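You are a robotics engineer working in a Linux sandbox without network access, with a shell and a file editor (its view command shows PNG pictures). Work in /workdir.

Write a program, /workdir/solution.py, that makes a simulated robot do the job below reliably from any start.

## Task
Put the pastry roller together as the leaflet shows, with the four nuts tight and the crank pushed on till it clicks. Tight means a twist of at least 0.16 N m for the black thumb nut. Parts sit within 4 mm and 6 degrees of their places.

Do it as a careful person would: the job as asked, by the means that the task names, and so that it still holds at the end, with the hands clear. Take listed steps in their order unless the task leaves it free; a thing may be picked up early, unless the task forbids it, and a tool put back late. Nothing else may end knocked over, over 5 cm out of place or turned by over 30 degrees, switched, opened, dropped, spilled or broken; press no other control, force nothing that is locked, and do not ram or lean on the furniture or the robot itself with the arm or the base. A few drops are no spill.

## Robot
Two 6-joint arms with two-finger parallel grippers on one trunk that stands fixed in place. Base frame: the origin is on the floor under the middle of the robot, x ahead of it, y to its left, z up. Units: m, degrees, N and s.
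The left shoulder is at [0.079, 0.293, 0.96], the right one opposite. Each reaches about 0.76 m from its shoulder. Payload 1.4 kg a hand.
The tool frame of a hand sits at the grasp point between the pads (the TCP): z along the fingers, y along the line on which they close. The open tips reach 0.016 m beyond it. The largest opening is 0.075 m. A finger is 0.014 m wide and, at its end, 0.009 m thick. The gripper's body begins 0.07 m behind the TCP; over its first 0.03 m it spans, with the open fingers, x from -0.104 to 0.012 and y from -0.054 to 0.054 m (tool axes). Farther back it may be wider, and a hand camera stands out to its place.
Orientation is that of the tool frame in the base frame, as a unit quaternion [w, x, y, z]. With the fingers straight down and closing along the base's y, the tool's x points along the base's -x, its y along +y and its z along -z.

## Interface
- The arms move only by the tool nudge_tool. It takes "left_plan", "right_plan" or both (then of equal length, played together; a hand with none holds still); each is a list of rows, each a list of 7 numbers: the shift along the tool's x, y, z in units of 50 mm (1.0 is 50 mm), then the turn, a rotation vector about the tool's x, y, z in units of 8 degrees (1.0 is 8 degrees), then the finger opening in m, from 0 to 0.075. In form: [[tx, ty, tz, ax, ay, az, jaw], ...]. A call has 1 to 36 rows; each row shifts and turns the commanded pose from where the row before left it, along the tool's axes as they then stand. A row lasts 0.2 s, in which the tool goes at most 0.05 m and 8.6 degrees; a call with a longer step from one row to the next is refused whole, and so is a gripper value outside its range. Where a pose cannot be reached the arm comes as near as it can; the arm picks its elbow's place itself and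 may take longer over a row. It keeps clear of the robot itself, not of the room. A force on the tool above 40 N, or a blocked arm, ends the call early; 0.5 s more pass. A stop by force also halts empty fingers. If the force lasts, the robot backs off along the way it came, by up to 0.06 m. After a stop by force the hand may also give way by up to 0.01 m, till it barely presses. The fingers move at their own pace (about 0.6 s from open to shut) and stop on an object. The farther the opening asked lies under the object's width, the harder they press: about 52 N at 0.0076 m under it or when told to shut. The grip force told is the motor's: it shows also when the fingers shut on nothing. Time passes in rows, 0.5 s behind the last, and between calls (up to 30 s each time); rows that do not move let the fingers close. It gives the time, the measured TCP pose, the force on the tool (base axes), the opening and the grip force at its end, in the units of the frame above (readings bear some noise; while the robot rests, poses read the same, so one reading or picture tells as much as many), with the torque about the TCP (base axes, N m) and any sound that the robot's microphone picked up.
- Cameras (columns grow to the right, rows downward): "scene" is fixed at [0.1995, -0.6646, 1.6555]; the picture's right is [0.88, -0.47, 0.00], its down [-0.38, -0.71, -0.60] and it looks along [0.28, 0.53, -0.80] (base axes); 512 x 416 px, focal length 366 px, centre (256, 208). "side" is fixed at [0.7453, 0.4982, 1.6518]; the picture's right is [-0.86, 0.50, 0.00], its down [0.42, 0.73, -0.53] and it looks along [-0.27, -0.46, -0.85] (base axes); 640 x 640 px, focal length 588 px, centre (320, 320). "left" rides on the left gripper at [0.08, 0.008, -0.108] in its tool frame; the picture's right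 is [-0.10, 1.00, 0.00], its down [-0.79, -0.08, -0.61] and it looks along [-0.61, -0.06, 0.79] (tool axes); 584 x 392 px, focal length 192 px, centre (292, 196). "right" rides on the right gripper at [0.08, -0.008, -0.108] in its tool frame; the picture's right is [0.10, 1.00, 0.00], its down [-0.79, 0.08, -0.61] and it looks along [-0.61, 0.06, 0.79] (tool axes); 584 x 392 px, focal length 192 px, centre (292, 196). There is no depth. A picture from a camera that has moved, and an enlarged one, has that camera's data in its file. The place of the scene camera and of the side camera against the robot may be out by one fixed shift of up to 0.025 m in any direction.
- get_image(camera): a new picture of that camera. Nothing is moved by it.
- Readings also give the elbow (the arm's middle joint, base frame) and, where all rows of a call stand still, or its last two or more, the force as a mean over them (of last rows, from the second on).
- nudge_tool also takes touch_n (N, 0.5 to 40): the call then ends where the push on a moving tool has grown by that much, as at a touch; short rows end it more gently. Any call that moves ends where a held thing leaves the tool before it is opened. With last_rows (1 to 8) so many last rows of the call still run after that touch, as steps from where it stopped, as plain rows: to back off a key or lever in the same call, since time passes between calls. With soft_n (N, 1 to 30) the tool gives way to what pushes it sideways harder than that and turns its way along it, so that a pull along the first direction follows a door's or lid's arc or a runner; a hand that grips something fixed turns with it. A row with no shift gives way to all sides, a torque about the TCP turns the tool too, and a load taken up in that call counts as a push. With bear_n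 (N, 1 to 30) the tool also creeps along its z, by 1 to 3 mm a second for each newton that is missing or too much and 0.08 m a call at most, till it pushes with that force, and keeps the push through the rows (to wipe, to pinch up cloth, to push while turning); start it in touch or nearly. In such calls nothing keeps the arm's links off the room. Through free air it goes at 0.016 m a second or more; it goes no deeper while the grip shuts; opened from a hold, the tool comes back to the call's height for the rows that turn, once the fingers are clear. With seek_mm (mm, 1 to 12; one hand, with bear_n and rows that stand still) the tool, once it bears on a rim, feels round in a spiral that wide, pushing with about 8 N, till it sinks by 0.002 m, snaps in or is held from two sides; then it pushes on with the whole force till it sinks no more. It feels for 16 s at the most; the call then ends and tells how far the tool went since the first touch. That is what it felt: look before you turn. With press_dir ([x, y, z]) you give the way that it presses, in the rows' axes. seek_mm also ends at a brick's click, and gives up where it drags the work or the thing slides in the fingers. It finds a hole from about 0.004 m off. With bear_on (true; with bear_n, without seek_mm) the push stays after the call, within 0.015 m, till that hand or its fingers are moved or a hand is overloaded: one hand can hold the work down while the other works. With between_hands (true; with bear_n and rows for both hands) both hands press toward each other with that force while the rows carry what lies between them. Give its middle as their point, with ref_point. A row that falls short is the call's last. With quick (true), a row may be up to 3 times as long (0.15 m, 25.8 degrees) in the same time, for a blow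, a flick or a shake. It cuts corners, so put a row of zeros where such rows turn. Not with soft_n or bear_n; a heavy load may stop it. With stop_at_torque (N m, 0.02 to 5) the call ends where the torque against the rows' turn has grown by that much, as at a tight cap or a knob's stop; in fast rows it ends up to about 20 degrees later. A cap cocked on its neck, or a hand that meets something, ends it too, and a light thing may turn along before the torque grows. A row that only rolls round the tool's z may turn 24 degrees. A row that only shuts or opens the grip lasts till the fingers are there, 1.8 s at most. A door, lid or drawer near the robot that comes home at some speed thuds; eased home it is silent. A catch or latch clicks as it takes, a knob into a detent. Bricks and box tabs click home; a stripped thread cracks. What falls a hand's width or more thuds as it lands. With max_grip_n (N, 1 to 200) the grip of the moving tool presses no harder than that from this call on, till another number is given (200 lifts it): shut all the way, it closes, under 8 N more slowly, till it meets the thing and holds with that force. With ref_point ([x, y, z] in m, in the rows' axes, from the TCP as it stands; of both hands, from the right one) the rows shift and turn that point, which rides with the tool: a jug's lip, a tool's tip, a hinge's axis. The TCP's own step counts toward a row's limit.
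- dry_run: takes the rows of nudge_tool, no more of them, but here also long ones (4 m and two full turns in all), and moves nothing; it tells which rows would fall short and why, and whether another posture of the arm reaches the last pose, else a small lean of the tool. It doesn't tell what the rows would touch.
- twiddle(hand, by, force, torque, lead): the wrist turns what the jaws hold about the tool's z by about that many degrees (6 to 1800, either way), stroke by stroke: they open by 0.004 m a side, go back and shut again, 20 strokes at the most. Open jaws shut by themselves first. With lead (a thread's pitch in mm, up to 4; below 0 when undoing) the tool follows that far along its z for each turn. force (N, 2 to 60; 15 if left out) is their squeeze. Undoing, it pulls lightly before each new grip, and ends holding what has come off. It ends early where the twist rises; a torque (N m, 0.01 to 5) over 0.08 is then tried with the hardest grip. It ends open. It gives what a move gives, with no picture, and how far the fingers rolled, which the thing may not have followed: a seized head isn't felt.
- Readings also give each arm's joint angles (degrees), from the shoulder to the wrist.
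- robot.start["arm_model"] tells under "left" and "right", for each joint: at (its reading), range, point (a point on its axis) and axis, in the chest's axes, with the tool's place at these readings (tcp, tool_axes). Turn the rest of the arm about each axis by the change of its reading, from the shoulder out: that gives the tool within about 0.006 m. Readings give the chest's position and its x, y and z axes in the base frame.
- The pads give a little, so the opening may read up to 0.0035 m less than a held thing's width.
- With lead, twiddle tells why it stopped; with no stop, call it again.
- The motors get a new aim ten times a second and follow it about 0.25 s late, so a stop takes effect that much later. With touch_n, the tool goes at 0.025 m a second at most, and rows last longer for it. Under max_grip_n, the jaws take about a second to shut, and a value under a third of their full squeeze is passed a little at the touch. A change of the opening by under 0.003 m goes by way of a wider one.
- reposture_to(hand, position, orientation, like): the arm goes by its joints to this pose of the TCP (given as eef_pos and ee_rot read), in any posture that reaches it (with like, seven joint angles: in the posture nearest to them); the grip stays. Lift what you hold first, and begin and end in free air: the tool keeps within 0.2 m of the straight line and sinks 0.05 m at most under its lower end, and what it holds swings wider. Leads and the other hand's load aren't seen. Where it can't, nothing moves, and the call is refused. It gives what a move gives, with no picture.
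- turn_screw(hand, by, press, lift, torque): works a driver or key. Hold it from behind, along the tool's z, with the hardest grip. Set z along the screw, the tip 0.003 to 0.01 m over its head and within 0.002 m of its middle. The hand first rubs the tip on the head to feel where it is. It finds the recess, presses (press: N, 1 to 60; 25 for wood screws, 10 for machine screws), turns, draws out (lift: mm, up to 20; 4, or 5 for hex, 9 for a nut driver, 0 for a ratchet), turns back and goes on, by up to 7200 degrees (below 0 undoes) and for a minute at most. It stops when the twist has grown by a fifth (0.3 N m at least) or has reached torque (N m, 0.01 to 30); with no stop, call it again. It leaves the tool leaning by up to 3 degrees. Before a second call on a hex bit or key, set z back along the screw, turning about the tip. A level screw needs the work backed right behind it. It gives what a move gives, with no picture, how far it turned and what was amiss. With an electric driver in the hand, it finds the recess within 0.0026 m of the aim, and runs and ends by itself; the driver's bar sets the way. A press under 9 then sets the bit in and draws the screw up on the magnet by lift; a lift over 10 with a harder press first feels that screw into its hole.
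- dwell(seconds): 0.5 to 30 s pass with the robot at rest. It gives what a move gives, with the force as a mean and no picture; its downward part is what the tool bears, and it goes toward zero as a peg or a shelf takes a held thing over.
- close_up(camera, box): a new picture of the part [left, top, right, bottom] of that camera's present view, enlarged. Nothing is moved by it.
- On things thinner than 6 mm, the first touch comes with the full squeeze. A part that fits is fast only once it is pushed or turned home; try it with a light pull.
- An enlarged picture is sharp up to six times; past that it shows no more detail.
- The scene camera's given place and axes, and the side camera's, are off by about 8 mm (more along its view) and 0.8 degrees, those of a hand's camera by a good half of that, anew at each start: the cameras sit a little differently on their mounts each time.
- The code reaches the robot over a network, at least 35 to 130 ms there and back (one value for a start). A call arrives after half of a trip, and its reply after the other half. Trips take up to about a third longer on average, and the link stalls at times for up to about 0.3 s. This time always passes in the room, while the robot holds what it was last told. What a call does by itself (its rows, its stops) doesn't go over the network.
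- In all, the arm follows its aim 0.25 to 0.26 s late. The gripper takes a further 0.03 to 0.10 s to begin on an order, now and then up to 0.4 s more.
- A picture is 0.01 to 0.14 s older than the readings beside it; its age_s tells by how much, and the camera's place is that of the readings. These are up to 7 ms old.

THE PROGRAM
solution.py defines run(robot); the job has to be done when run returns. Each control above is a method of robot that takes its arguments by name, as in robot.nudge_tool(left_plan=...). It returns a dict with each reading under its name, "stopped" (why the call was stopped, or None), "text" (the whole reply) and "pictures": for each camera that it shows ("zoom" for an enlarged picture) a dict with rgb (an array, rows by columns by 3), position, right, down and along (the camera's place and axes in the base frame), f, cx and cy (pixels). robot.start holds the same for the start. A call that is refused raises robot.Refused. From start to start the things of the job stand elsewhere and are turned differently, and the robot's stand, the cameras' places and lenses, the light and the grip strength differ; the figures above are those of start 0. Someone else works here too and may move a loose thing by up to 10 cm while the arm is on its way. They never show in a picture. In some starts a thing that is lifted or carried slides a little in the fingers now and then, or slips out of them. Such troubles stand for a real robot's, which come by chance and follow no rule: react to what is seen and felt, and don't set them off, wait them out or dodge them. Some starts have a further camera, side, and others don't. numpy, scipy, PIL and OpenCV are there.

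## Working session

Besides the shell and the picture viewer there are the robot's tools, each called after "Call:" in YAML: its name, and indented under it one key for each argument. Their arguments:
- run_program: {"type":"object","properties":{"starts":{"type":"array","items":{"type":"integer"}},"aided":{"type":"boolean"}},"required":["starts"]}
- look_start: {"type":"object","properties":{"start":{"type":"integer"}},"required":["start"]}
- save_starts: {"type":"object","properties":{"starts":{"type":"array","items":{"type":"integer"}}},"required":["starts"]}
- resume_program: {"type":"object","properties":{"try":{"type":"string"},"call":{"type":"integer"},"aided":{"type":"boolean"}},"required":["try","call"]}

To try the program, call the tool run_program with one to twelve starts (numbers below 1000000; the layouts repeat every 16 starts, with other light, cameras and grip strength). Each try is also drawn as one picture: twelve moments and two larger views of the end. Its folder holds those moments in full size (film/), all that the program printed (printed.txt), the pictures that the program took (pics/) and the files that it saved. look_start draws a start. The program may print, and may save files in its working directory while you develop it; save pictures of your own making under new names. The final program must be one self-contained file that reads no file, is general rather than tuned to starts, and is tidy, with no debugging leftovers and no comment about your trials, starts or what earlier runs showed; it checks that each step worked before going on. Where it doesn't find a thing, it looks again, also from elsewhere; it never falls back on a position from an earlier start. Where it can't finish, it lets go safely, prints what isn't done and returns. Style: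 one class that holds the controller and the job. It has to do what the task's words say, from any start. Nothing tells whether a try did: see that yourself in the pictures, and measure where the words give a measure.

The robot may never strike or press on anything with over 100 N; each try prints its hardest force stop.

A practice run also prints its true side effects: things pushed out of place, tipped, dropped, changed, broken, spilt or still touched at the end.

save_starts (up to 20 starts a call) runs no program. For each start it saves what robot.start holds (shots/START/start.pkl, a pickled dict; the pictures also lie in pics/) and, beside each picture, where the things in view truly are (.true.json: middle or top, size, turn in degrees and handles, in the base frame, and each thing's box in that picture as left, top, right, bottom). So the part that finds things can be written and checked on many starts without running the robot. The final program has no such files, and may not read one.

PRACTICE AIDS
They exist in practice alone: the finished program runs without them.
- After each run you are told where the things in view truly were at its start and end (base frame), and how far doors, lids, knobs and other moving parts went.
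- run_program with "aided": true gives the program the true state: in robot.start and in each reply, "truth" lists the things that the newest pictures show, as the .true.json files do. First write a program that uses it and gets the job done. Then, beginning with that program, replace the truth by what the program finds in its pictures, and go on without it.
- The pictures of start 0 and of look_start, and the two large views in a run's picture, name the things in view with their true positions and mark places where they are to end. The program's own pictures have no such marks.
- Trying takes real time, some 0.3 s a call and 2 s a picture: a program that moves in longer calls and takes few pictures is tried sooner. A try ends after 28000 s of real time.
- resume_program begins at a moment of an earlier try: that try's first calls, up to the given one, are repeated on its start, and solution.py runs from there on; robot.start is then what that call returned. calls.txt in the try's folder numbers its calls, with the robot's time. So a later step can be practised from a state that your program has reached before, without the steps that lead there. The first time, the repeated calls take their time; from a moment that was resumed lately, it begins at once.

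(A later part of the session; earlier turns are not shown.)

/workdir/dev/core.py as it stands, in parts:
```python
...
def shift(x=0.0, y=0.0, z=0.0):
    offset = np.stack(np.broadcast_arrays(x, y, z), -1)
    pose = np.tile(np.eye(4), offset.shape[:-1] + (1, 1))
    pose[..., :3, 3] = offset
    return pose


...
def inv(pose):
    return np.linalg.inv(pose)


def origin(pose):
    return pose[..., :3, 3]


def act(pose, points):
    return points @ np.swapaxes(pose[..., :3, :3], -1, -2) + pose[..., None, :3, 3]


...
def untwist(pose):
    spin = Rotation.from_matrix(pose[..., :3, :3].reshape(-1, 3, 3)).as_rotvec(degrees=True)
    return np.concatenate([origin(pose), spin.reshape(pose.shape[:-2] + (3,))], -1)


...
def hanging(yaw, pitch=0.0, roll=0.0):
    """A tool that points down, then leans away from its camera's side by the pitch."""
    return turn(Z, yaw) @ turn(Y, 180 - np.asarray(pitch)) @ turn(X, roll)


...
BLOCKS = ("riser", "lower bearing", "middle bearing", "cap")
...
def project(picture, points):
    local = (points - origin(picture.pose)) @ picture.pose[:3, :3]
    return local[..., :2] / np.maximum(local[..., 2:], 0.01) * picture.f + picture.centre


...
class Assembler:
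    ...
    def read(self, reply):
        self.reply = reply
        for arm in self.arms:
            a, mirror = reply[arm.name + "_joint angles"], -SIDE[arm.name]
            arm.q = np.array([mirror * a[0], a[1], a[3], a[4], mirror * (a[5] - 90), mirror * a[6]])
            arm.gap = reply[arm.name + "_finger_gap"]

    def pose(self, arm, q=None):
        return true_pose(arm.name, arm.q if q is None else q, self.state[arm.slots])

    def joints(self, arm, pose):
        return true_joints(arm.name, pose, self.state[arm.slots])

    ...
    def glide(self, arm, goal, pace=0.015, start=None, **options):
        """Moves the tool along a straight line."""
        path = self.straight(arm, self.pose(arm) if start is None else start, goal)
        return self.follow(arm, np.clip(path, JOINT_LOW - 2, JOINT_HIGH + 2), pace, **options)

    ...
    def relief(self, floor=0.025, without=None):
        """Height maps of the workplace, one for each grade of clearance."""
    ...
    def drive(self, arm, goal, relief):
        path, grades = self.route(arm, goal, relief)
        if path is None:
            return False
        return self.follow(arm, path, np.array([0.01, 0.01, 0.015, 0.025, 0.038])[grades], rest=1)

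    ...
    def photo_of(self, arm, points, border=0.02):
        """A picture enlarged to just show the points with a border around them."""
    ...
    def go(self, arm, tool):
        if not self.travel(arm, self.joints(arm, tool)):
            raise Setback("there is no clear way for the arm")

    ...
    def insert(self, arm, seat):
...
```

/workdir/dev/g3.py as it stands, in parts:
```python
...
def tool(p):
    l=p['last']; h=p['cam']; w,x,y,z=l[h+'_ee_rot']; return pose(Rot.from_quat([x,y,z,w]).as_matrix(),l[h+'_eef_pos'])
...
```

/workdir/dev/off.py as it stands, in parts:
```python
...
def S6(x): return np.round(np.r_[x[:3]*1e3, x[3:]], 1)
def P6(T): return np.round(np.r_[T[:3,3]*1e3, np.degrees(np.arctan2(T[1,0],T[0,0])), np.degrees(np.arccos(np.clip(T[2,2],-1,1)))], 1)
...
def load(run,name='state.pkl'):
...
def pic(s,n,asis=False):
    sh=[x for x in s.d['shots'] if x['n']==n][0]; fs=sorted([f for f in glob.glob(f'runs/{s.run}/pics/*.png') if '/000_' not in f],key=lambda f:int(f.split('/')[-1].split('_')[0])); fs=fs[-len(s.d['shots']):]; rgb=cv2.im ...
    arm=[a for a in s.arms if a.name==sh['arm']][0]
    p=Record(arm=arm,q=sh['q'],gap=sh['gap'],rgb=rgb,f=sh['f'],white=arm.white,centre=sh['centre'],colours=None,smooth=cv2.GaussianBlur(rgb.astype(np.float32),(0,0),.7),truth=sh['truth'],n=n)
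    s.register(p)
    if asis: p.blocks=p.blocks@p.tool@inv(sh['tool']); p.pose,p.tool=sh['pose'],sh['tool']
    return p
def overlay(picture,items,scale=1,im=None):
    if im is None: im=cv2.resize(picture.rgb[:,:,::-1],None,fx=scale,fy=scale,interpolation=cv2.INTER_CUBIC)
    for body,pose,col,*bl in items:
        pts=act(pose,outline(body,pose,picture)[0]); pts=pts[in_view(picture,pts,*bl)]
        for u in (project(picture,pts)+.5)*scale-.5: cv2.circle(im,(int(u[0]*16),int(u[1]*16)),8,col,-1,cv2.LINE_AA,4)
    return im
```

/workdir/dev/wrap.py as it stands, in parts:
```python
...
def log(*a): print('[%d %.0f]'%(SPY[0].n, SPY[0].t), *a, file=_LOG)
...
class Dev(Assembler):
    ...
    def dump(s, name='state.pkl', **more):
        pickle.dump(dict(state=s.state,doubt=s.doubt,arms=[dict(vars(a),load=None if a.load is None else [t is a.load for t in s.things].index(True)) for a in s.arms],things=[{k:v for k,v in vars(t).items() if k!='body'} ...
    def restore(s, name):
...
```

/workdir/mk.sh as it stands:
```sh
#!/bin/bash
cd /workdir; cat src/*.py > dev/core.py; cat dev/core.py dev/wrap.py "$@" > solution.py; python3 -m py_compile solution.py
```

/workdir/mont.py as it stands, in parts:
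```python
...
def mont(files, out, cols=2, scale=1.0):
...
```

```bash
cd /workdir && cut -c1-260 runs/024_start28/log.txt; ls runs/024_start28/pics | tail; cat mont.py; cat runs/024_start28/printed.txt
```

```text
[0 513] q [-44.2  20.4  93.9  62.3   4.4 -94.2] aim [-43.93  20.    94.38  61.88   4.82 -94.4 ] gap 0.0266
[1 513] inspect nut pic 1 merit 0.71 score 0.71 share 0.94 gap 26.6 moved [ 0.3 -0.  -0.   0.1 -0.1  0. ] 
[1 513] base left pic 1 score 0.43 share 0.57 innov [-0.9 -0.6  1.5 -0.1  0.2 -0. ] -> [312.33 -61.07 739.35  80.89] 
[1 513] range [-220 -210 -200 -190 -180 -170 -160 -150 -140 -130 -120 -110 -100  -90  -80  -70  -60  -50  -40  -30  -20  -10    0   10  140  150  160  170  180  190  200  210  220  230  240]
[1 513] NUT nut at [ 0.6  0.7 15.3  0.2  0.6 -0.3] F [1.0, -1.9, 0.3] T [0.04, 0.01, 0.0] gap 26.6 q [-44.2  20.4  93.9  62.3   4.4 -94.2]
[2 515]    NOTE left hand out of reach, approached as far as the arm can row 5 (row 5: joint 6 at its end (1 is at the shoulder); short by 0.001 m and 6.0 degrees)
[2 515] NUT cmd 16.0 240 nut at [ 2.5 -0.  14.5  0.6  0.4 22.7] F [-0.1, -1.0, 0.8] T [0.02, -0.02, -0.03] gap 26.6 q [ -44.5   16.5   99.4   60.     4.5 -117.5] False
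[3 515] inspect nut pic 3 merit 0.71 score 0.71 share 0.95 gap 26.6 moved [-0.1 -0.  -0.4 -0.1  0.7 -0. ] 
[3 515] base left pic 3 score 0.56 share 0.44 innov [-0.8  1.  -0.8  0.2 -0.1  0.1] -> [312.27 -61.28 739.25  80.94] 
[4 521]   settle 1 [  -2.3   -0.4   -0.8    4.8    1.7 -142.5] -> [-0.1 -0.4 -1.   0.2 -0.2 -0.3]
[5 521] inspect nut pic 5 merit 0.68 score 0.68 share 0.95 gap 26.6 moved [-0.   0.1 -0.1  0.   0.4 -0. ] 
[5 521] base left pic 5 score 0.48 share 0.58 innov [-2.6  0.9 -0.3  0.2 -0.2 -0.1] -> [312.07 -61.72 739.03  80.95] 
[6 522]   settle 1 [ 1.9  0.5 -0.4  0.2  0.  -0.5] -> [ 0.1  0.3  0.  -0.  -0.2  0.1]
[7 522] inspect nut pic 7 merit 0.67 score 0.67 share 0.95 gap 26.6 moved [ 0.   0.1 -0.2  0.1  0.5 -0. ] 
[7 522] base left pic 7 score 0.49 share 0.59 innov [-1.3  0.8 -0.8  0.2 -0.1 -0.1] -> [311.97 -61.91 739.    80.93] 
[8 524] NUT cmd 8.0 240 nut at [  -0.5   -0.7   11.1   -0.1   -0.2 -120.1] F [0.7, -1.0, 0.1] T [0.01, 0.05, 0.01] gap 26.6 q [-54.4  32.2  77.3  67.9   0.4  15.5] True
[9 525] NUT cmd 4.0 240 nut at [   0.    -0.3    6.1    0.1   -0.2 -120.1] F [1.1, 0.1, -0.5] T [-0.02, 0.04, 0.01] gap 26.6 q [-54.4  32.3  78.3  66.9   0.4  15.5] True
[10 526] NUT cmd 0.0 240 nut at [   0.3    0.9    2.3    0.2   -0.1 -120.2] F [1.2, 0.6, 0.3] T [0.03, 0.05, 0.01] gap 26.6 q [-54.5  32.3  79.2  66.1   0.4  15.5] True
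[11 527] NUT cmd -4.0 240 nut at [  -0.     0.6    2.2    0.1   -0.2 -120.2] F [1.3, -0.6, 3.6] T [-0.02, -0.01, 0.02] gap 26.6 q [-54.5  32.3  79.2  66.    0.4  15.5] True
[12 527] inspect nut pic 12 merit 0.60 score 0.60 share 0.94 gap 26.6 moved [ 0.1 -0.1  0.   0.2 -0.2  0. ] 
[12 527] base left pic 12 score 0.49 share 0.56 innov [-0.5  0.5 -0.9  0.2 -0.1  0. ] -> [311.96 -61.96 738.99  80.94] 
[14 532]    NOTE left hand out of reach, approached as far as the arm can row 19 (row 19: joint 6 at its end (1 is at the shoulder); short by 0.001 m and 4.0 degrees)
[14 532] NUT cmd -4.0 125.0 nut at [ -2.3  -0.9   3.    0.    1.4 133.6] F [0.5, -2.2, 2.3] T [0.04, 0.03, 0.02] gap 26.6 q [-58.7  17.1 101.4  56.2   0.1 117.5] False
[15 533]    NOTE left hand out of reach, approached as far as the arm can row 1 (row 1: joint 6 at its end (1 is at the shoulder); short by 0.003 m and 6.0 degrees)
[15 533] NUT cmd -4.0 10.0 nut at [ -2.3  -0.9   3.    0.    1.4 133.6] F [0.7, -1.6, 1.8] T [0.03, 0.02, 0.02] gap 26.6 q [-58.7  17.1 101.4  56.2   0.1 117.5] False
[16 534]    NOTE left hand out of reach, approached as far as the arm can row 1 (row 1: joint 6 at its end (1 is at the shoulder); short by 0.008 m and 6.0 degrees)
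[16 534] NUT cmd -4.0 -105.0 nut at [ -3.2  -0.    3.    0.    1.4 133.4] F [0.2, -0.8, 1.3] T [0.01, 0.01, 0.03] gap 26.6 q [-58.9  17.1 101.4  56.2   0.1 117.5] False
[17 535]    NOTE left hand out of reach, approached as far as the arm can row 1 (row 1: joint 6 at its end (1 is at the shoulder); short by 0.006 m and 6.0 degrees)
[17 535] NUT cmd -4.0 -220.0 nut at [ -3.2  -0.    3.    0.    1.4 133.4] F [1.0, 0.0, 1.9] T [0.02, -0.02, 0.03] gap 26.6 q [-58.9  17.1 101.4  56.2   0.1 117.5] False
[19 536] NUT cmd 4.0 -220 nut at [ -1.5   1.9   6.9  -0.4   0.7 133.3] F [-0.3, 0.4, -0.9] T [0.02, -0.03, 0.0] gap 26.6 q [-59.   16.9 100.7  57.7  -0.  117.5] True
[20 538] NUT cmd 12.0 -220 nut at [ -1.1   2.4  13.6  -0.4   0.7 133.2] F [0.3, 0.3, -0.9] T [0.01, -0.05, 0.01] gap 26.6 q [-59.   16.4  99.8  59.1  -0.  117.6] True
[21 540] NUT cmd 20.0 -220 nut at [ -1.2   2.5  22.3  -0.4   0.8 133.2] F [-0.1, 0.5, -1.0] T [0.01, -0.01, 0.03] gap 26.6 q [-59.   16.   98.3  61.   -0.  117.6] True
[22 540] inspect nut pic 22 merit 0.70 score 0.70 share 0.95 gap 26.6 moved [ 0.   0.1  0.2  0.  -0.9 -0. ] 
[22 540] base left pic 22 score 0.48 share 0.65 innov [-1.2  0.6  0.9  0.5 -0.1 -0.1] -> [311.89 -61.99 739.22  80.95] 
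364_zoom.json
364_zoom.png
365_zoom.json
365_zoom.png
370_zoom.json
370_zoom.png
375_zoom.json
375_zoom.png
376_zoom.json
376_zoom.png
import sys, cv2, numpy as np
def mont(files, out, cols=2, scale=1.0):
    ims=[cv2.imread(f) if isinstance(f,str) else f for f in files]
    if scale!=1: ims=[cv2.resize(i,None,fx=scale,fy=scale,interpolation=cv2.INTER_CUBIC if scale>1 else cv2.INTER_AREA) for i in ims]
    h=max(i.shape[0] for i in ims); w=max(i.shape[1] for i in ims)
    rows=(len(ims)+cols-1)//cols
    o=np.zeros((rows*h,cols*w,3),np.uint8)
    for k,i in enumerate(ims):
        o[(k//cols)*h:(k//cols)*h+i.shape[0],(k%cols)*w:(k%cols)*w+i.shape[1]]=i
    cv2.imwrite(out,o)
if __name__=='__main__':
    mont(sys.argv[4:],sys.argv[1],int(sys.argv[2]),float(sys.argv[3]))
```

```bash
cd /workdir && python3 mont.py v/a.png 3 1 runs/024_start28/pics/{365,370,376}_zoom.png runs/024_start28/o0012_hand.jpg runs/024_start28/o0022_hand.jpg runs/024_start28/o0007_hand.jpg
```

```text
(no output)
```

View /workdir/v/a.png

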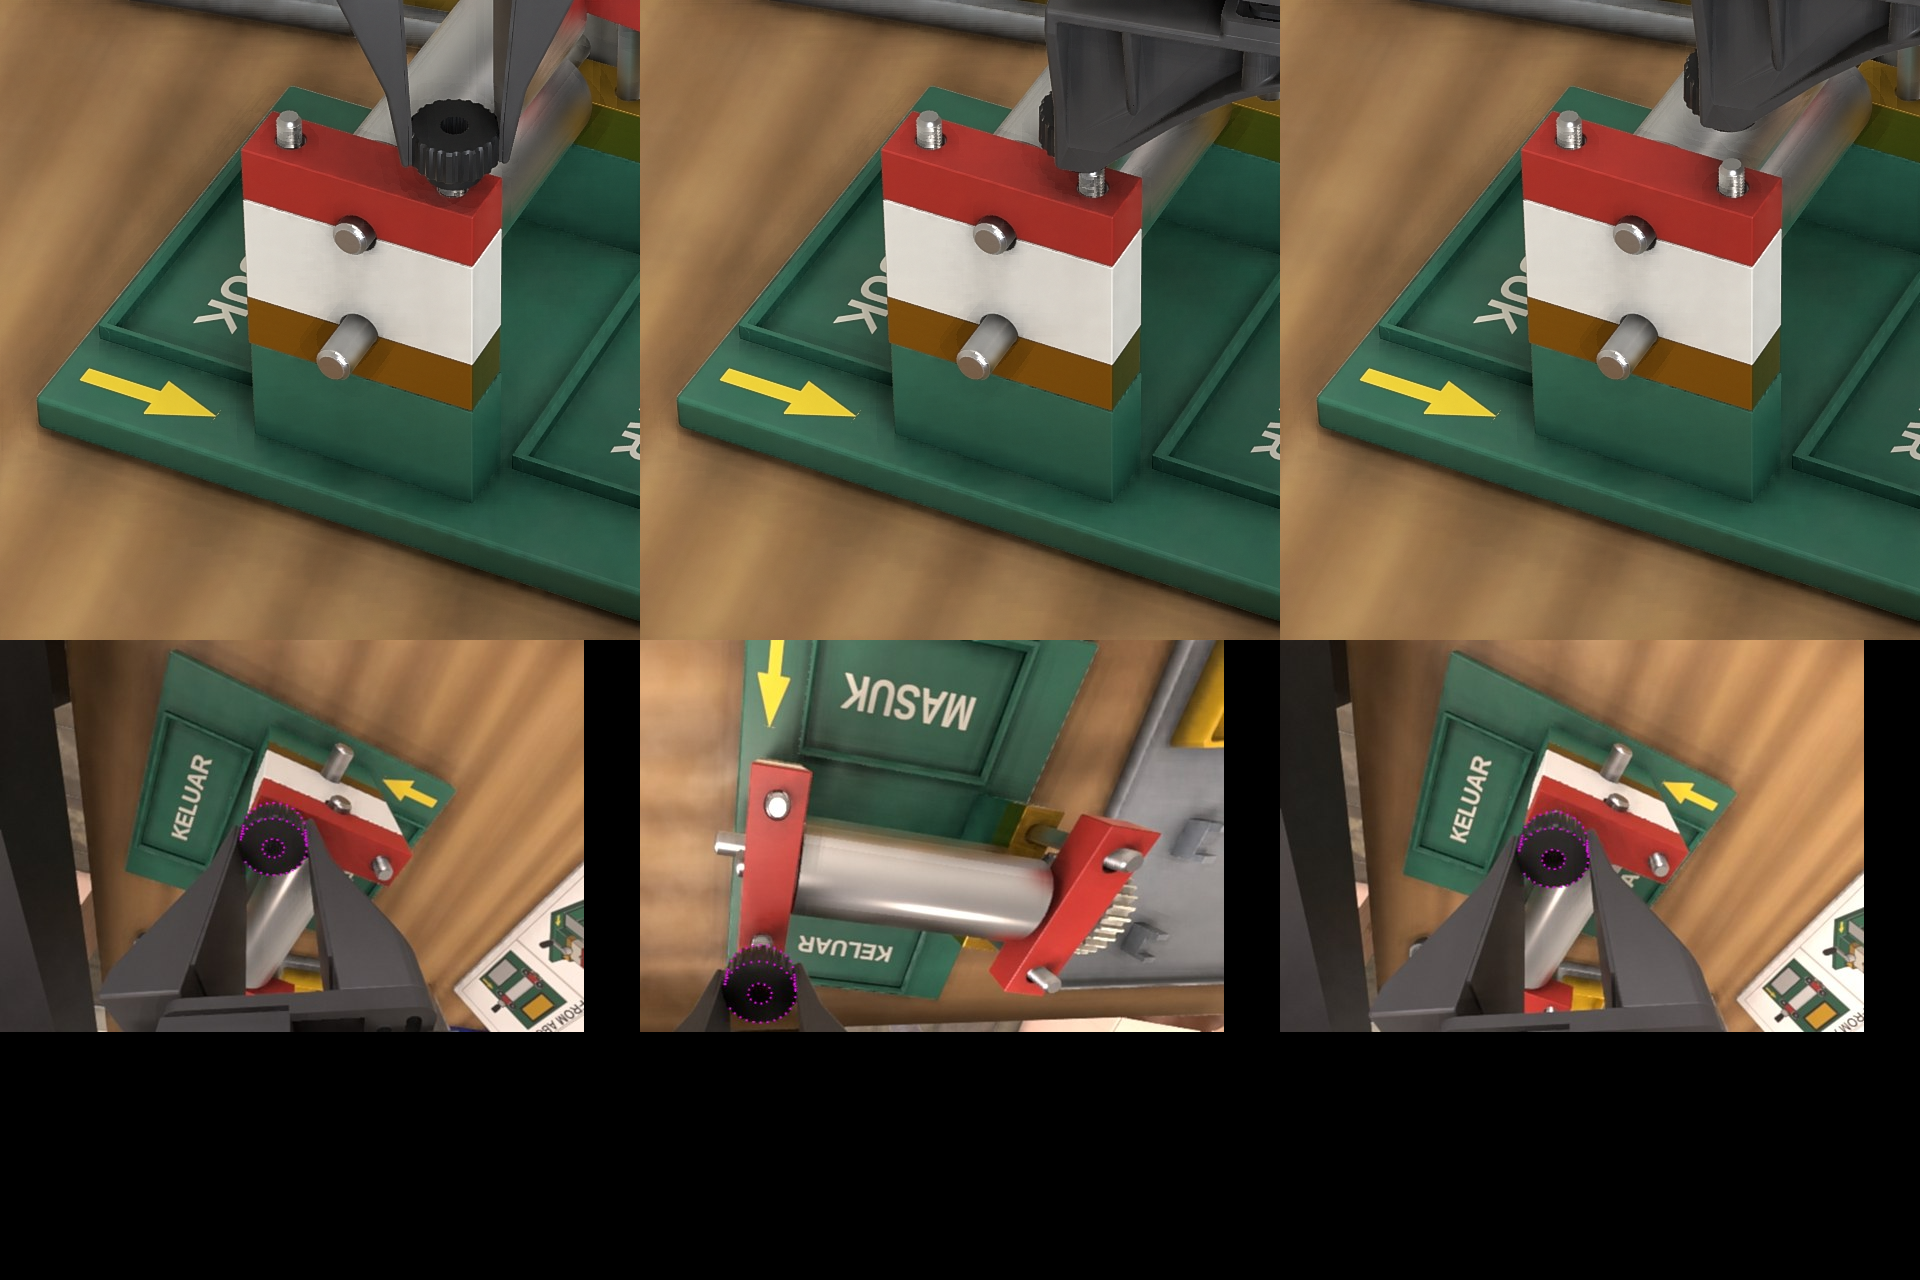

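```bash
cd /workdir && export OMP_NUM_THREADS=1 && cat > dev/n1.py <<'EOF'
from off import *
s=load('023_start28','nut.pkl')
arm=s.arms[0]
print('grip',S6(untwist(inv(arm.grip))),'tool',P6(s.pose(arm)),'base',P6(s.base.pose),'local',P6(s.d['local']),'above',P6(s.d['above']))
print('errors',S6(s.state[arm.slots][9:15]),S6(s.state[arm.slots][15:]),s.state[arm.slots][:9])
print('mount',S6(untwist(arm.mount)))
fs=sorted([f for f in glob.glob('runs/023_start28/pics/*.png') if '/000_' not in f],key=lambda f:int(f.split('/')[-1].split('_')[0])); print(len(fs),len(s.d['shots']))
p=pic(s,311)
built=[t for t in s.things if t.seat is not None]
for t in built: print(t.kind,P6(t.seat))
im=overlay(p,[(s.base.body,s.base.pose,(255,0,255))]+[(t.body,t.pose,(0,255,255)) for t in built if t.kind in BLOCKS]+[(arm.load.body,s.pose(arm)@arm.grip,(0,255,0))],2)
cv2.imwrite('v/a.png',im)
EOF
python3 dev/n1.py
```

```text
grip [  -2.5    2.3   32.4  -46.1 -172.2   -1.2] tool [ 293.5   11.   922.5 -128.9  177.2] base [312.3 -61.  739.3  80.9   0. ] local [ 70.  28. 135.   0.   0.] above [ 70.  28. 153.   0.   0.]
errors [ 6.4  0.7  0.5  0.3 -0.7  0.2] [-1.   1.3 -2.8  0.2 -0.6 -0. ] [ 0.43  0.65 -0.13  2.66 -0.52  0.05  0.5   0.3   0.54]
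mount [  75.2   14.5 -107.9  -28.5  -31.1   91.6]
95 95
cap [-70.  -0. 115.  -0.   0.]
cap [ 70.   0. 115.   0.   0.]
lower bearing [-70.   0.  55.   0.   0.]
lower bearing [70.  0. 55. -0.  0.]
riser [70.  0. 15. -0.  0.]
riser [-70.  -0.  15.   0.   0.]
middle bearing [70.  0. 75.  0.  0.]
short roller [  0.   0. 115.  -0.   0.]
long roller [-0.   0.  75.  -0.   7.5]
```

View /workdir/v/a.png

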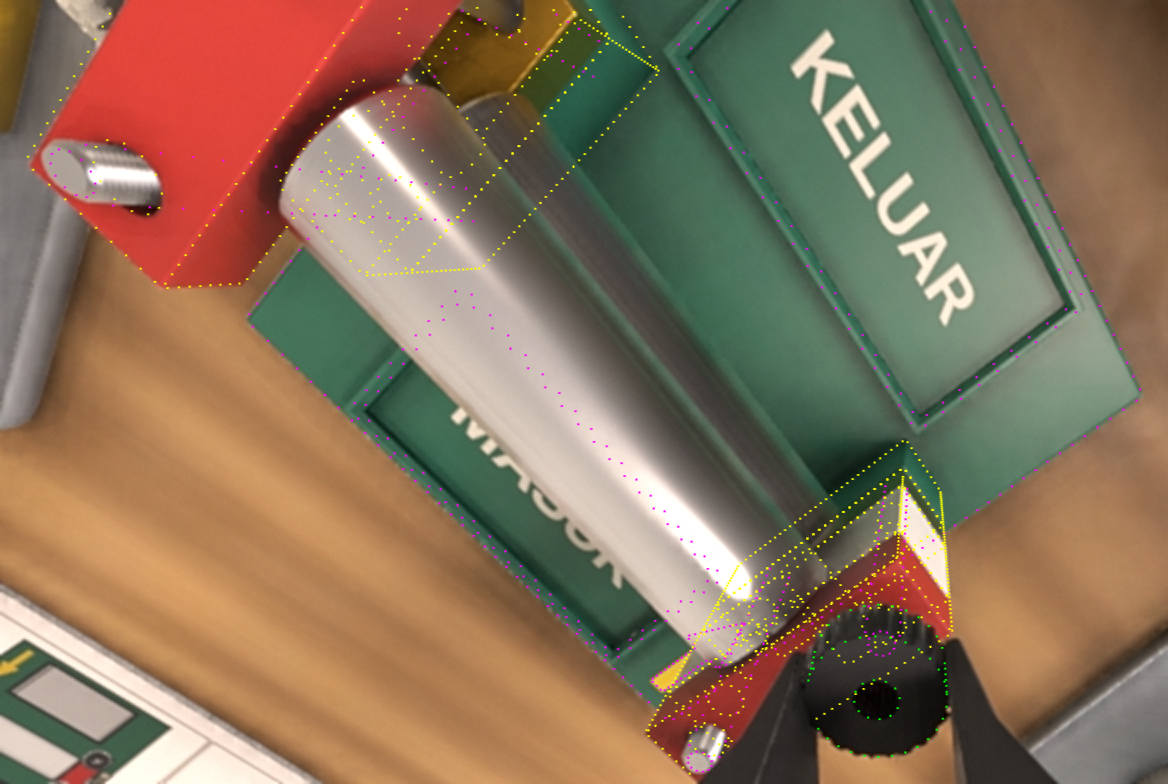

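```bash
cd /workdir && export OMP_NUM_THREADS=1 && grep -n "nut" runs/023_start28/log.txt | grep -v NUT | cut -c1-200 | tail -12; grep -h "inspect" runs/023_start28/log.txt | awk '{print $4,$5,$14,$15}' | sort | uniq -c | head -30; python3 - <<'EOF'
import json
d=json.load(open('shots/0/pics/000_side.true.json'))
print([x for x in (d if isinstance(d,list) else d.get('things',d)) if 'nut' in str(x)][:2])
EOF
ls runs/023_start28/o030* runs/023_start28/o029*
```

```text
68:[92 168] sight nut pic 92 merit 0.47 score 0.53 share 1.00 moved [-0.   1.5 -1.2  0.5 -0.4  0. ] 
69:[92 168] sight nut pic 92 merit 0.59 score 0.59 share 0.26 moved [-0.9  1.9 -0.9  0.1 -0.3  0. ] 
92:[132 232] sight nut pic 132 merit 0.52 score 0.52 share 1.00 moved [-1.4 -0.6 -0.6 -0.1 -0.6  0. ] 
169:[251 443] sight nut pic 251 merit 0.53 score 0.54 share 1.00 moved [-2.3 -1.  -1.2  1.1  0.8  0. ] 
200:[296 500] sight nut pic 296 merit 0.52 score 0.53 share 1.00 moved [ 0.4  2.5 -0.9  0.5  0.9  0. ] 
201:[296 500] PICK nut left cost 2.4 skew 0 gap 48 tool [457.1 237.3 767.1 149.8 179.8] grip [-0.  0. 23.]
203:[301 505] inspect nut pic 301 merit 0.69 score 0.71 share 0.95 gap 26.5 moved [-2.2 -0.6  6.7  0.1 -1.  -0. ] 
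204:[303 510] inspect nut pic 303 merit 0.68 score 0.68 share 0.95 gap 26.5 moved [-0.7 -0.1  1.4  0.  -0.5  0. ] 
207:[306 512] inspect nut pic 306 merit 0.69 score 0.69 share 0.95 gap 26.5 moved [-0.3 -0.1  0.7  0.1 -0.2  0. ] 
210:[308 514] inspect nut pic 308 merit 0.70 score 0.70 share 0.94 gap 26.5 moved [-0.1  0.   0.5  0.1 -0.6 -0. ] 
213:[311 516] inspect nut pic 311 merit 0.72 score 0.72 share 0.94 gap 26.5 moved [-0.2  0.   0.1  0.   0.5 -0. ] 
215:[311 516] DUMP nut
      5 cap pic 21.0 moved
      3 cap pic 21.2 moved
      3 long roller gap 38.2
      4 lower bearing gap 21.5
      3 lower bearing gap 21.8
      3 middle bearing gap 21.0
      5 nut pic 26.5 moved
      4 riser pic 21.6 moved
      4 riser pic 21.7 moved
      3 short roller gap 38.0
[{'name': 'black thumb nut', 'centre': [0.385, 0.366, 0.749], 'size': [0.028, 0.028, 0.018], 'yaw': 37.0, 'tilt': 0, 'foot_top_z': [0.74, 0.758], 'box': [472, 455, 492, 475]}, {'name': 'black thumb nut', 'centre': [0.572, -0.043, 0.749], 'size': [0.028, 0.028, 0.018], 'yaw': -73.0, 'tilt': 0, 'foot_top_z': [0.74, 0.758], 'box': [248, 313, 264, 329]}]
runs/023_start28/o0293_seat.jpg
runs/023_start28/o0296_sight.jpg
runs/023_start28/o0301_hand.jpg
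runs/023_start28/o0303_base.jpg
runs/023_start28/o0303_hand.jpg
runs/023_start28/o0306_base.jpg
runs/023_start28/o0306_hand.jpg
runs/023_start28/o0308_base.jpg
runs/023_start28/o0308_hand.jpg
```

```bash
cd /workdir && export OMP_NUM_THREADS=1 && cat > dev/n1.py <<'EOF'
from off import *
s=load('023_start28','nut.pkl')
arm=s.arms[0]
p=pic(s,301); print(p.f)
g=inv(shift(z=.023)@hanging(0))
a=cv2.resize(p.rgb[:,:,::-1],None,fx=1.6,fy=1.6,interpolation=cv2.INTER_CUBIC); a=(255*(a/255.)**.55).astype(np.uint8)
b=overlay(p,[(arm.load.body,p.tool@g,(0,255,0))],1.6,a.copy())
mont([a,b],'v/a.png',2)
EOF
python3 dev/n1.py
```

```text
1149.2
```

View /workdir/v/a.png

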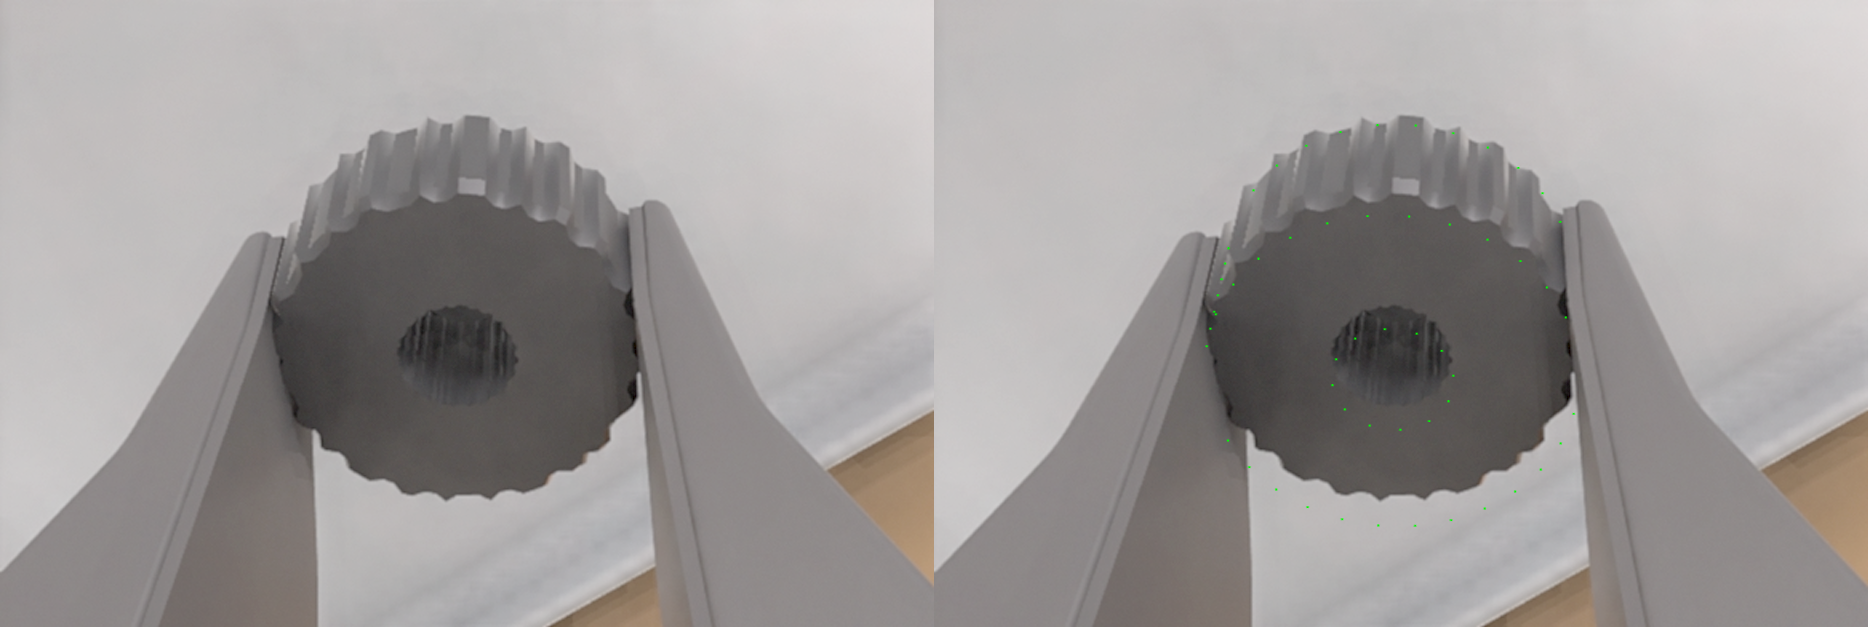

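```bash
cd /workdir && export OMP_NUM_THREADS=1 && cat > dev/r8.py <<'EOF'
def run(robot):
    a=Dev(robot); d=a.restore('/workdir/runs/023_start28/nut.pkl'); a.read(robot.start); local=d['local']
    arm=[x for x in a.arms if x.load is not None][0]; other=a.arms[1]
    try:
        a.glide(arm,shift(z=.06)@a.pose(arm))
        goal=shift(.42,.05,1.05)@hanging(0,80)
        log(a.joints(arm,goal)); a.go(arm,goal)
        nut=lambda: act(a.pose(arm)@arm.grip,arm.load.body.corners)
        a.photo_of(arm,nut(),.012)
        for tool in (shift(.40,-.06,1.0)@hanging(90,35), shift(.47,-.07,1.0)@hanging(100,35)):
            log(a.joints(other,tool)); a.drive(other,a.joints(other,tool),a.relief()); a.photo_of(other,nut(),.025)
        for cam,p in (('side',0),('scene',0)):
            c=robot.get_image(camera=cam)['pictures'][cam]; T=shift(*c['position']); T[:3,:3]=np.c_[c['right'],c['down'],c['along']]
            u=project(Record(pose=T,f=c['f'],centre=np.array([c['cx'],c['cy']])),nut().mean(0)[None])[0]
            robot.close_up(camera=cam,box=[float(x) for x in (u[0]-45,u[1]-45,u[0]+45,u[1]+45)])
        a.dump()
    except Exception: print(traceback.format_exc()[-600:])
EOF
./mk.sh dev/r8.py; python3 - <<'EOF'
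import sys; sys.path.insert(0,'dev')
from off import *
s=load('023_start28','nut.pkl')
print(s.joints(s.arms[0],shift(.42,.05,1.05)@hanging(0,80)))
for tool in (shift(.40,-.06,1.0)@hanging(90,35), shift(.47,-.07,1.0)@hanging(100,35)):
    print(s.joints(s.arms[1],tool), origin(tool@s.arms[1].mount), (tool@s.arms[1].mount)[:3,2])
EOF
```

```text
[-51.78  -1.97 123.62 -17.92 -49.37 -14.  ]
[ 27.05  22.01  76.15  65.82 -29.19 -58.96] [ 0.4  -0.19  1.04] [-0.06  0.95 -0.3 ]
[ 21.43  48.19  33.33  92.22 -32.81 -77.07] [ 0.5  -0.19  1.04] [-0.23  0.93 -0.3 ]
```

```bash
cd /workdir && export OMP_NUM_THREADS=1 && cat > dev/r8.py <<'EOF'
def run(robot):
    a=Dev(robot); d=a.restore('/workdir/runs/023_start28/nut.pkl'); a.read(robot.start); local=d['local']
    arm=[x for x in a.arms if x.load is not None][0]; other=a.arms[1]
    try:
        a.glide(arm,shift(z=.06)@a.pose(arm))
        nut=lambda: act(a.pose(arm)@arm.grip,arm.load.body.corners)
        for q in ([0,20,80,-5,0,0],[20,20,80,-25,0,0],[-30,20,80,0,0,-30]):
            a.go(arm,a.pose(arm,np.array(q,float)))
            a.photo_of(arm,nut(),.012)
            for cam,p in (('side',0),):
                c=robot.get_image(camera=cam)['pictures'][cam]; T=shift(*c['position']); T[:3,:3]=np.c_[c['right'],c['down'],c['along']]
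                u=project(Record(pose=T,f=c['f'],centre=np.array([c['cx'],c['cy']])),nut().mean(0)[None])[0]; log(u,nut().mean(0),T[:3,3]); u=u.clip(55,585)
                robot.close_up(camera=cam,box=[float(x) for x in (u[0]-53,u[1]-53,u[0]+53,u[1]+53)])
        a.dump()
    except Exception: print(traceback.format_exc()[-600:])
EOF
./mk.sh dev/r8.py
```

```text
(no output)
```

Call:
resume_program:
  try: "023_start28"
  call: 311

```text
start 28: the program ran to its end; ended at 527 s after 13 calls; force stops 0; side effects: pr nut3 is still touched; picture: runs/025_start28/film.png
truly, at the start (base frame, m): pastry roller base middle [0.314, -0.067, 0.812], turned 80.0 degrees; riser block middle [0.341, 0.169, 0.764], turned 53.0 degrees; riser block middle [0.235, 0.353, 0.764], turned -105.0 degrees; lower bearing middle [0.34, 0.235, 0.754], turned -90.0 degrees; lower bearing middle [0.206, 0.097, 0.75], turned -121.0 degrees; middle bearing middle [0.246, 0.163, 0.764], turned 73.0 degrees; middle bearing middle [0.308, 0.493, 0.76], turned -109.0 degrees; bearing cap middle [0.454, 0.384, 0.754], turned -89.0 degrees; bearing cap middle [0.541, -0.02, 0.75], turned 15.0 degrees; long drive roller middle [0.236, -0.367, 0.767], turned 180.0 degrees; short top roller middle [0.311, -0.358, 0.767], turned 180.0 degrees; feed table middle [0.508, -0.275, 0.789], turned 3.0 degrees; flour pan middle [0.39, -0.305, 0.757], turned -90.0 degrees; black thumb nut middle [0.435, 0.337, 0.753], turned -102.0 degrees; black thumb nut middle [0.282, 0.292, 0.753], turned -168.0 degrees; black thumb nut middle [0.224, 0.423, 0.749], turned 77.0 degrees
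truly, at the end (base frame, m): pastry roller base middle [0.314, -0.067, 0.812], turned 80.0 degrees; riser block middle [0.325, 0.001, 0.776], turned 80.0 degrees; riser block middle [0.302, -0.137, 0.776], turned -100.0 degrees; lower bearing middle [0.326, 0.001, 0.806], turned -99.0 degrees; lower bearing middle [0.301, -0.136, 0.806], turned -100.0 degrees; middle bearing middle [0.286, 0.203, 0.764], turned 86.0 degrees; middle bearing middle [0.326, 0.002, 0.836], turned -100.0 degrees; bearing cap middle [0.326, 0.001, 0.866], turned -100.0 degrees; bearing cap middle [0.302, -0.136, 0.864], turned 80.0 degrees; long drive roller middle [0.314, -0.067, 0.816], turned -10.0 degrees; short top roller middle [0.314, -0.073, 0.855], turned -6.0 degrees; feed table middle [0.508, -0.275, 0.789], turned 3.0 degrees; flour pan middle [0.39, -0.305, 0.757], turned -90.0 degrees; black thumb nut middle [0.435, 0.337, 0.753], turned -102.0 degrees; black thumb nut middle [0.282, 0.292, 0.753], turned -168.0 degrees; black thumb nut middle [0.224, 0.423, 0.749], turned 77.0 degrees
```

```bash
cd /workdir && cut -c1-200 runs/025_start28/log.txt; cat runs/025_start28/printed.txt; f=$(ls runs/025_start28/pics/*zoom.png | sort -V | tail -6); echo $f; python3 mont.py v/a.png 3 0.8 $(echo $f | awk '{print $2,$4,$6}')
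```

```text
[3 519] [-67.08 156.92] [0.68 0.31 1.14] [0.02 1.02 1.73]
[5 522] [-205.59  205.13] [0.65 0.53 1.24] [0.02 1.02 1.73]
[7 527] [122.7  51.1] [ 0.59 -0.01  1.12] [0.02 1.02 1.73]
runs/025_start28/pics/356_zoom.png runs/025_start28/pics/358_zoom.png runs/025_start28/pics/360_zoom.png runs/025_start28/pics/362_zoom.png runs/025_start28/pics/364_zoom.png runs/025_start28/pics/366_zoom.png
```

View /workdir/v/a.png

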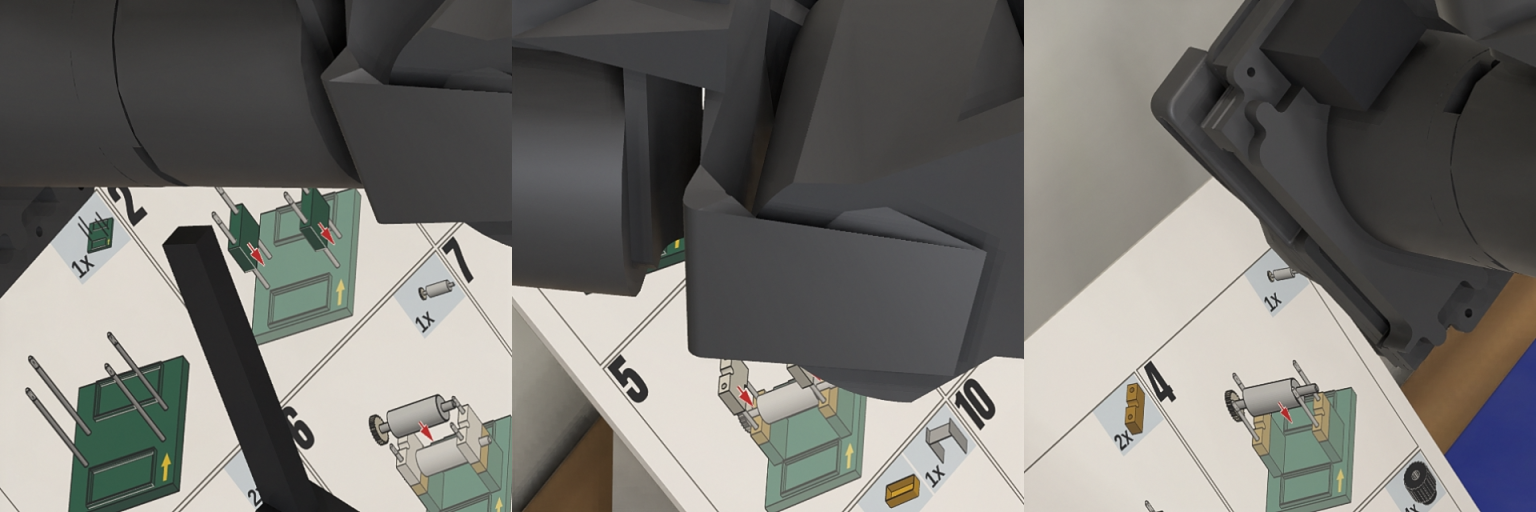

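```bash
cd /workdir && export OMP_NUM_THREADS=1 && cat > dev/r8.py <<'EOF'
def run(robot):
    a=Dev(robot); d=a.restore('/workdir/runs/023_start28/nut.pkl'); a.read(robot.start); local=d['local']
    arm=[x for x in a.arms if x.load is not None][0]; other=a.arms[1]
    try:
        a.glide(arm,shift(z=.06)@a.pose(arm))
        nut=lambda: act(a.pose(arm)@arm.grip,arm.load.body.corners)
        a.go(arm,shift(.385,.07,1.02)@hanging(-90))
        a.photo_of(arm,nut(),.012)
        for tool in (shift(.40,-.06,1.0)@hanging(90,35),shift(.40,-.04,1.0)@hanging(90,45),shift(.40,-.04,1.06)@hanging(90,15)):
            log(a.joints(other,tool)); a.drive(other,a.joints(other,tool),a.relief()); a.photo_of(other,nut(),.025)
        a.dump()
    except Exception: print(traceback.format_exc()[-600:])
EOF
./mk.sh dev/r8.py
```

```text
(no output)
```

Call:
resume_program:
  try: "023_start28"
  call: 311

```text
start 28: the program ran to its end; ended at 528 s after 9 calls; force stops 0; side effects: pr nut3 is still touched; picture: runs/026_start28/film.png
truly, at the start (base frame, m): pastry roller base middle [0.314, -0.067, 0.812], turned 80.0 degrees; riser block middle [0.341, 0.169, 0.764], turned 53.0 degrees; riser block middle [0.235, 0.353, 0.764], turned -105.0 degrees; lower bearing middle [0.34, 0.235, 0.754], turned -90.0 degrees; lower bearing middle [0.206, 0.097, 0.75], turned -121.0 degrees; middle bearing middle [0.246, 0.163, 0.764], turned 73.0 degrees; middle bearing middle [0.308, 0.493, 0.76], turned -109.0 degrees; bearing cap middle [0.454, 0.384, 0.754], turned -89.0 degrees; bearing cap middle [0.541, -0.02, 0.75], turned 15.0 degrees; long drive roller middle [0.236, -0.367, 0.767], turned 180.0 degrees; short top roller middle [0.311,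 -0.358, 0.767], turned 180.0 degrees; feed table middle [0.508, -0.275, 0.789], turned 3.0 degrees; flour pan middle [0.39, -0.305, 0.757], turned -90.0 degrees; black thumb nut middle [0.435, 0.337, 0.753], turned -102.0 degrees; black thumb nut middle [0.282, 0.292, 0.753], turned -168.0 degrees; black thumb nut middle [0.224, 0.423, 0.749], turned 77.0 degrees
truly, at the end (base frame, m): pastry roller base middle [0.314, -0.067, 0.812], turned 80.0 degrees; riser block middle [0.325, 0.001, 0.776], turned 80.0 degrees; riser block middle [0.302, -0.137, 0.776], turned -100.0 degrees; lower bearing middle [0.326, 0.001, 0.806], turned -99.0 degrees; lower bearing middle [0.301, -0.136, 0.806], turned -100.0 degrees; middle bearing middle [0.286, 0.203, 0.764], turned 86.0 degrees; middle bearing middle [0.326, 0.002, 0.836], turned -100.0 degrees; bearing cap middle [0.326, 0.001, 0.866], turned -100.0 degrees; bearing cap middle [0.302, -0.136, 0.864], turned 80.0 degrees; long drive roller middle [0.314, -0.067, 0.816], turned -10.0 degrees; short top roller middle [0.314, -0.073, 0.855], turned -6.0 degrees; feed table middle [0.508, -0.275, 0.789], turned 3.0 degrees; flour pan middle [0.39, -0.305, 0.757], turned -90.0 degrees; black thumb nut middle [0.435, 0.337, 0.753], turned -102.0 degrees; black thumb nut middle [0.282, 0.292, 0.753], turned -168.0 degrees; black thumb nut middle [0.224, 0.423, 0.749], turned 77.0 degrees
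```

```bash
cd /workdir && cut -c1-200 runs/026_start28/log.txt; cat runs/026_start28/printed.txt; f=$(ls runs/026_start28/pics/*zoom.png | sort -V | tail -4); python3 mont.py v/a.png 2 1.3 $f
```

```text
[3 520] [ 27.05  22.01  76.15  65.82 -29.19 -58.96]
[4 526]    NOTE right hand out of reach, approached as far as the arm can row 24 (row 24: the arm would meet the other arm; short by 0.004 m and 1.0 degrees)
[4 526] drive failed right [ 24.   22.1  75.6  65.4 -27.1 -58.6] [ 27.05  22.01  76.15  65.82 -29.19 -58.96]
[5 526] [ 26.19  19.28  83.41  54.91 -37.77 -55.91]
[6 527]    NOTE right hand out of reach, approached as far as the arm can row 1 (row 1: the arm would meet the other arm; short by 0.024 m and 6.0 degrees)
[6 527] drive failed right [ 24.   22.1  75.6  65.4 -27.1 -58.6] [ 26.19  19.28  83.41  54.91 -37.77 -55.91]
[7 527] [ 36.11  49.71  13.32 109.86 -10.64 -54.08]
[8 528]    NOTE right hand out of reach, approached as far as the arm can row 1 (row 1: the arm would meet the other arm; short by 0.019 m and 6.0 degrees)
[8 528] drive failed right [ 24.   22.1  75.6  65.4 -27.  -58.6] [ 36.11  49.71  13.32 109.86 -10.64 -54.08]
```

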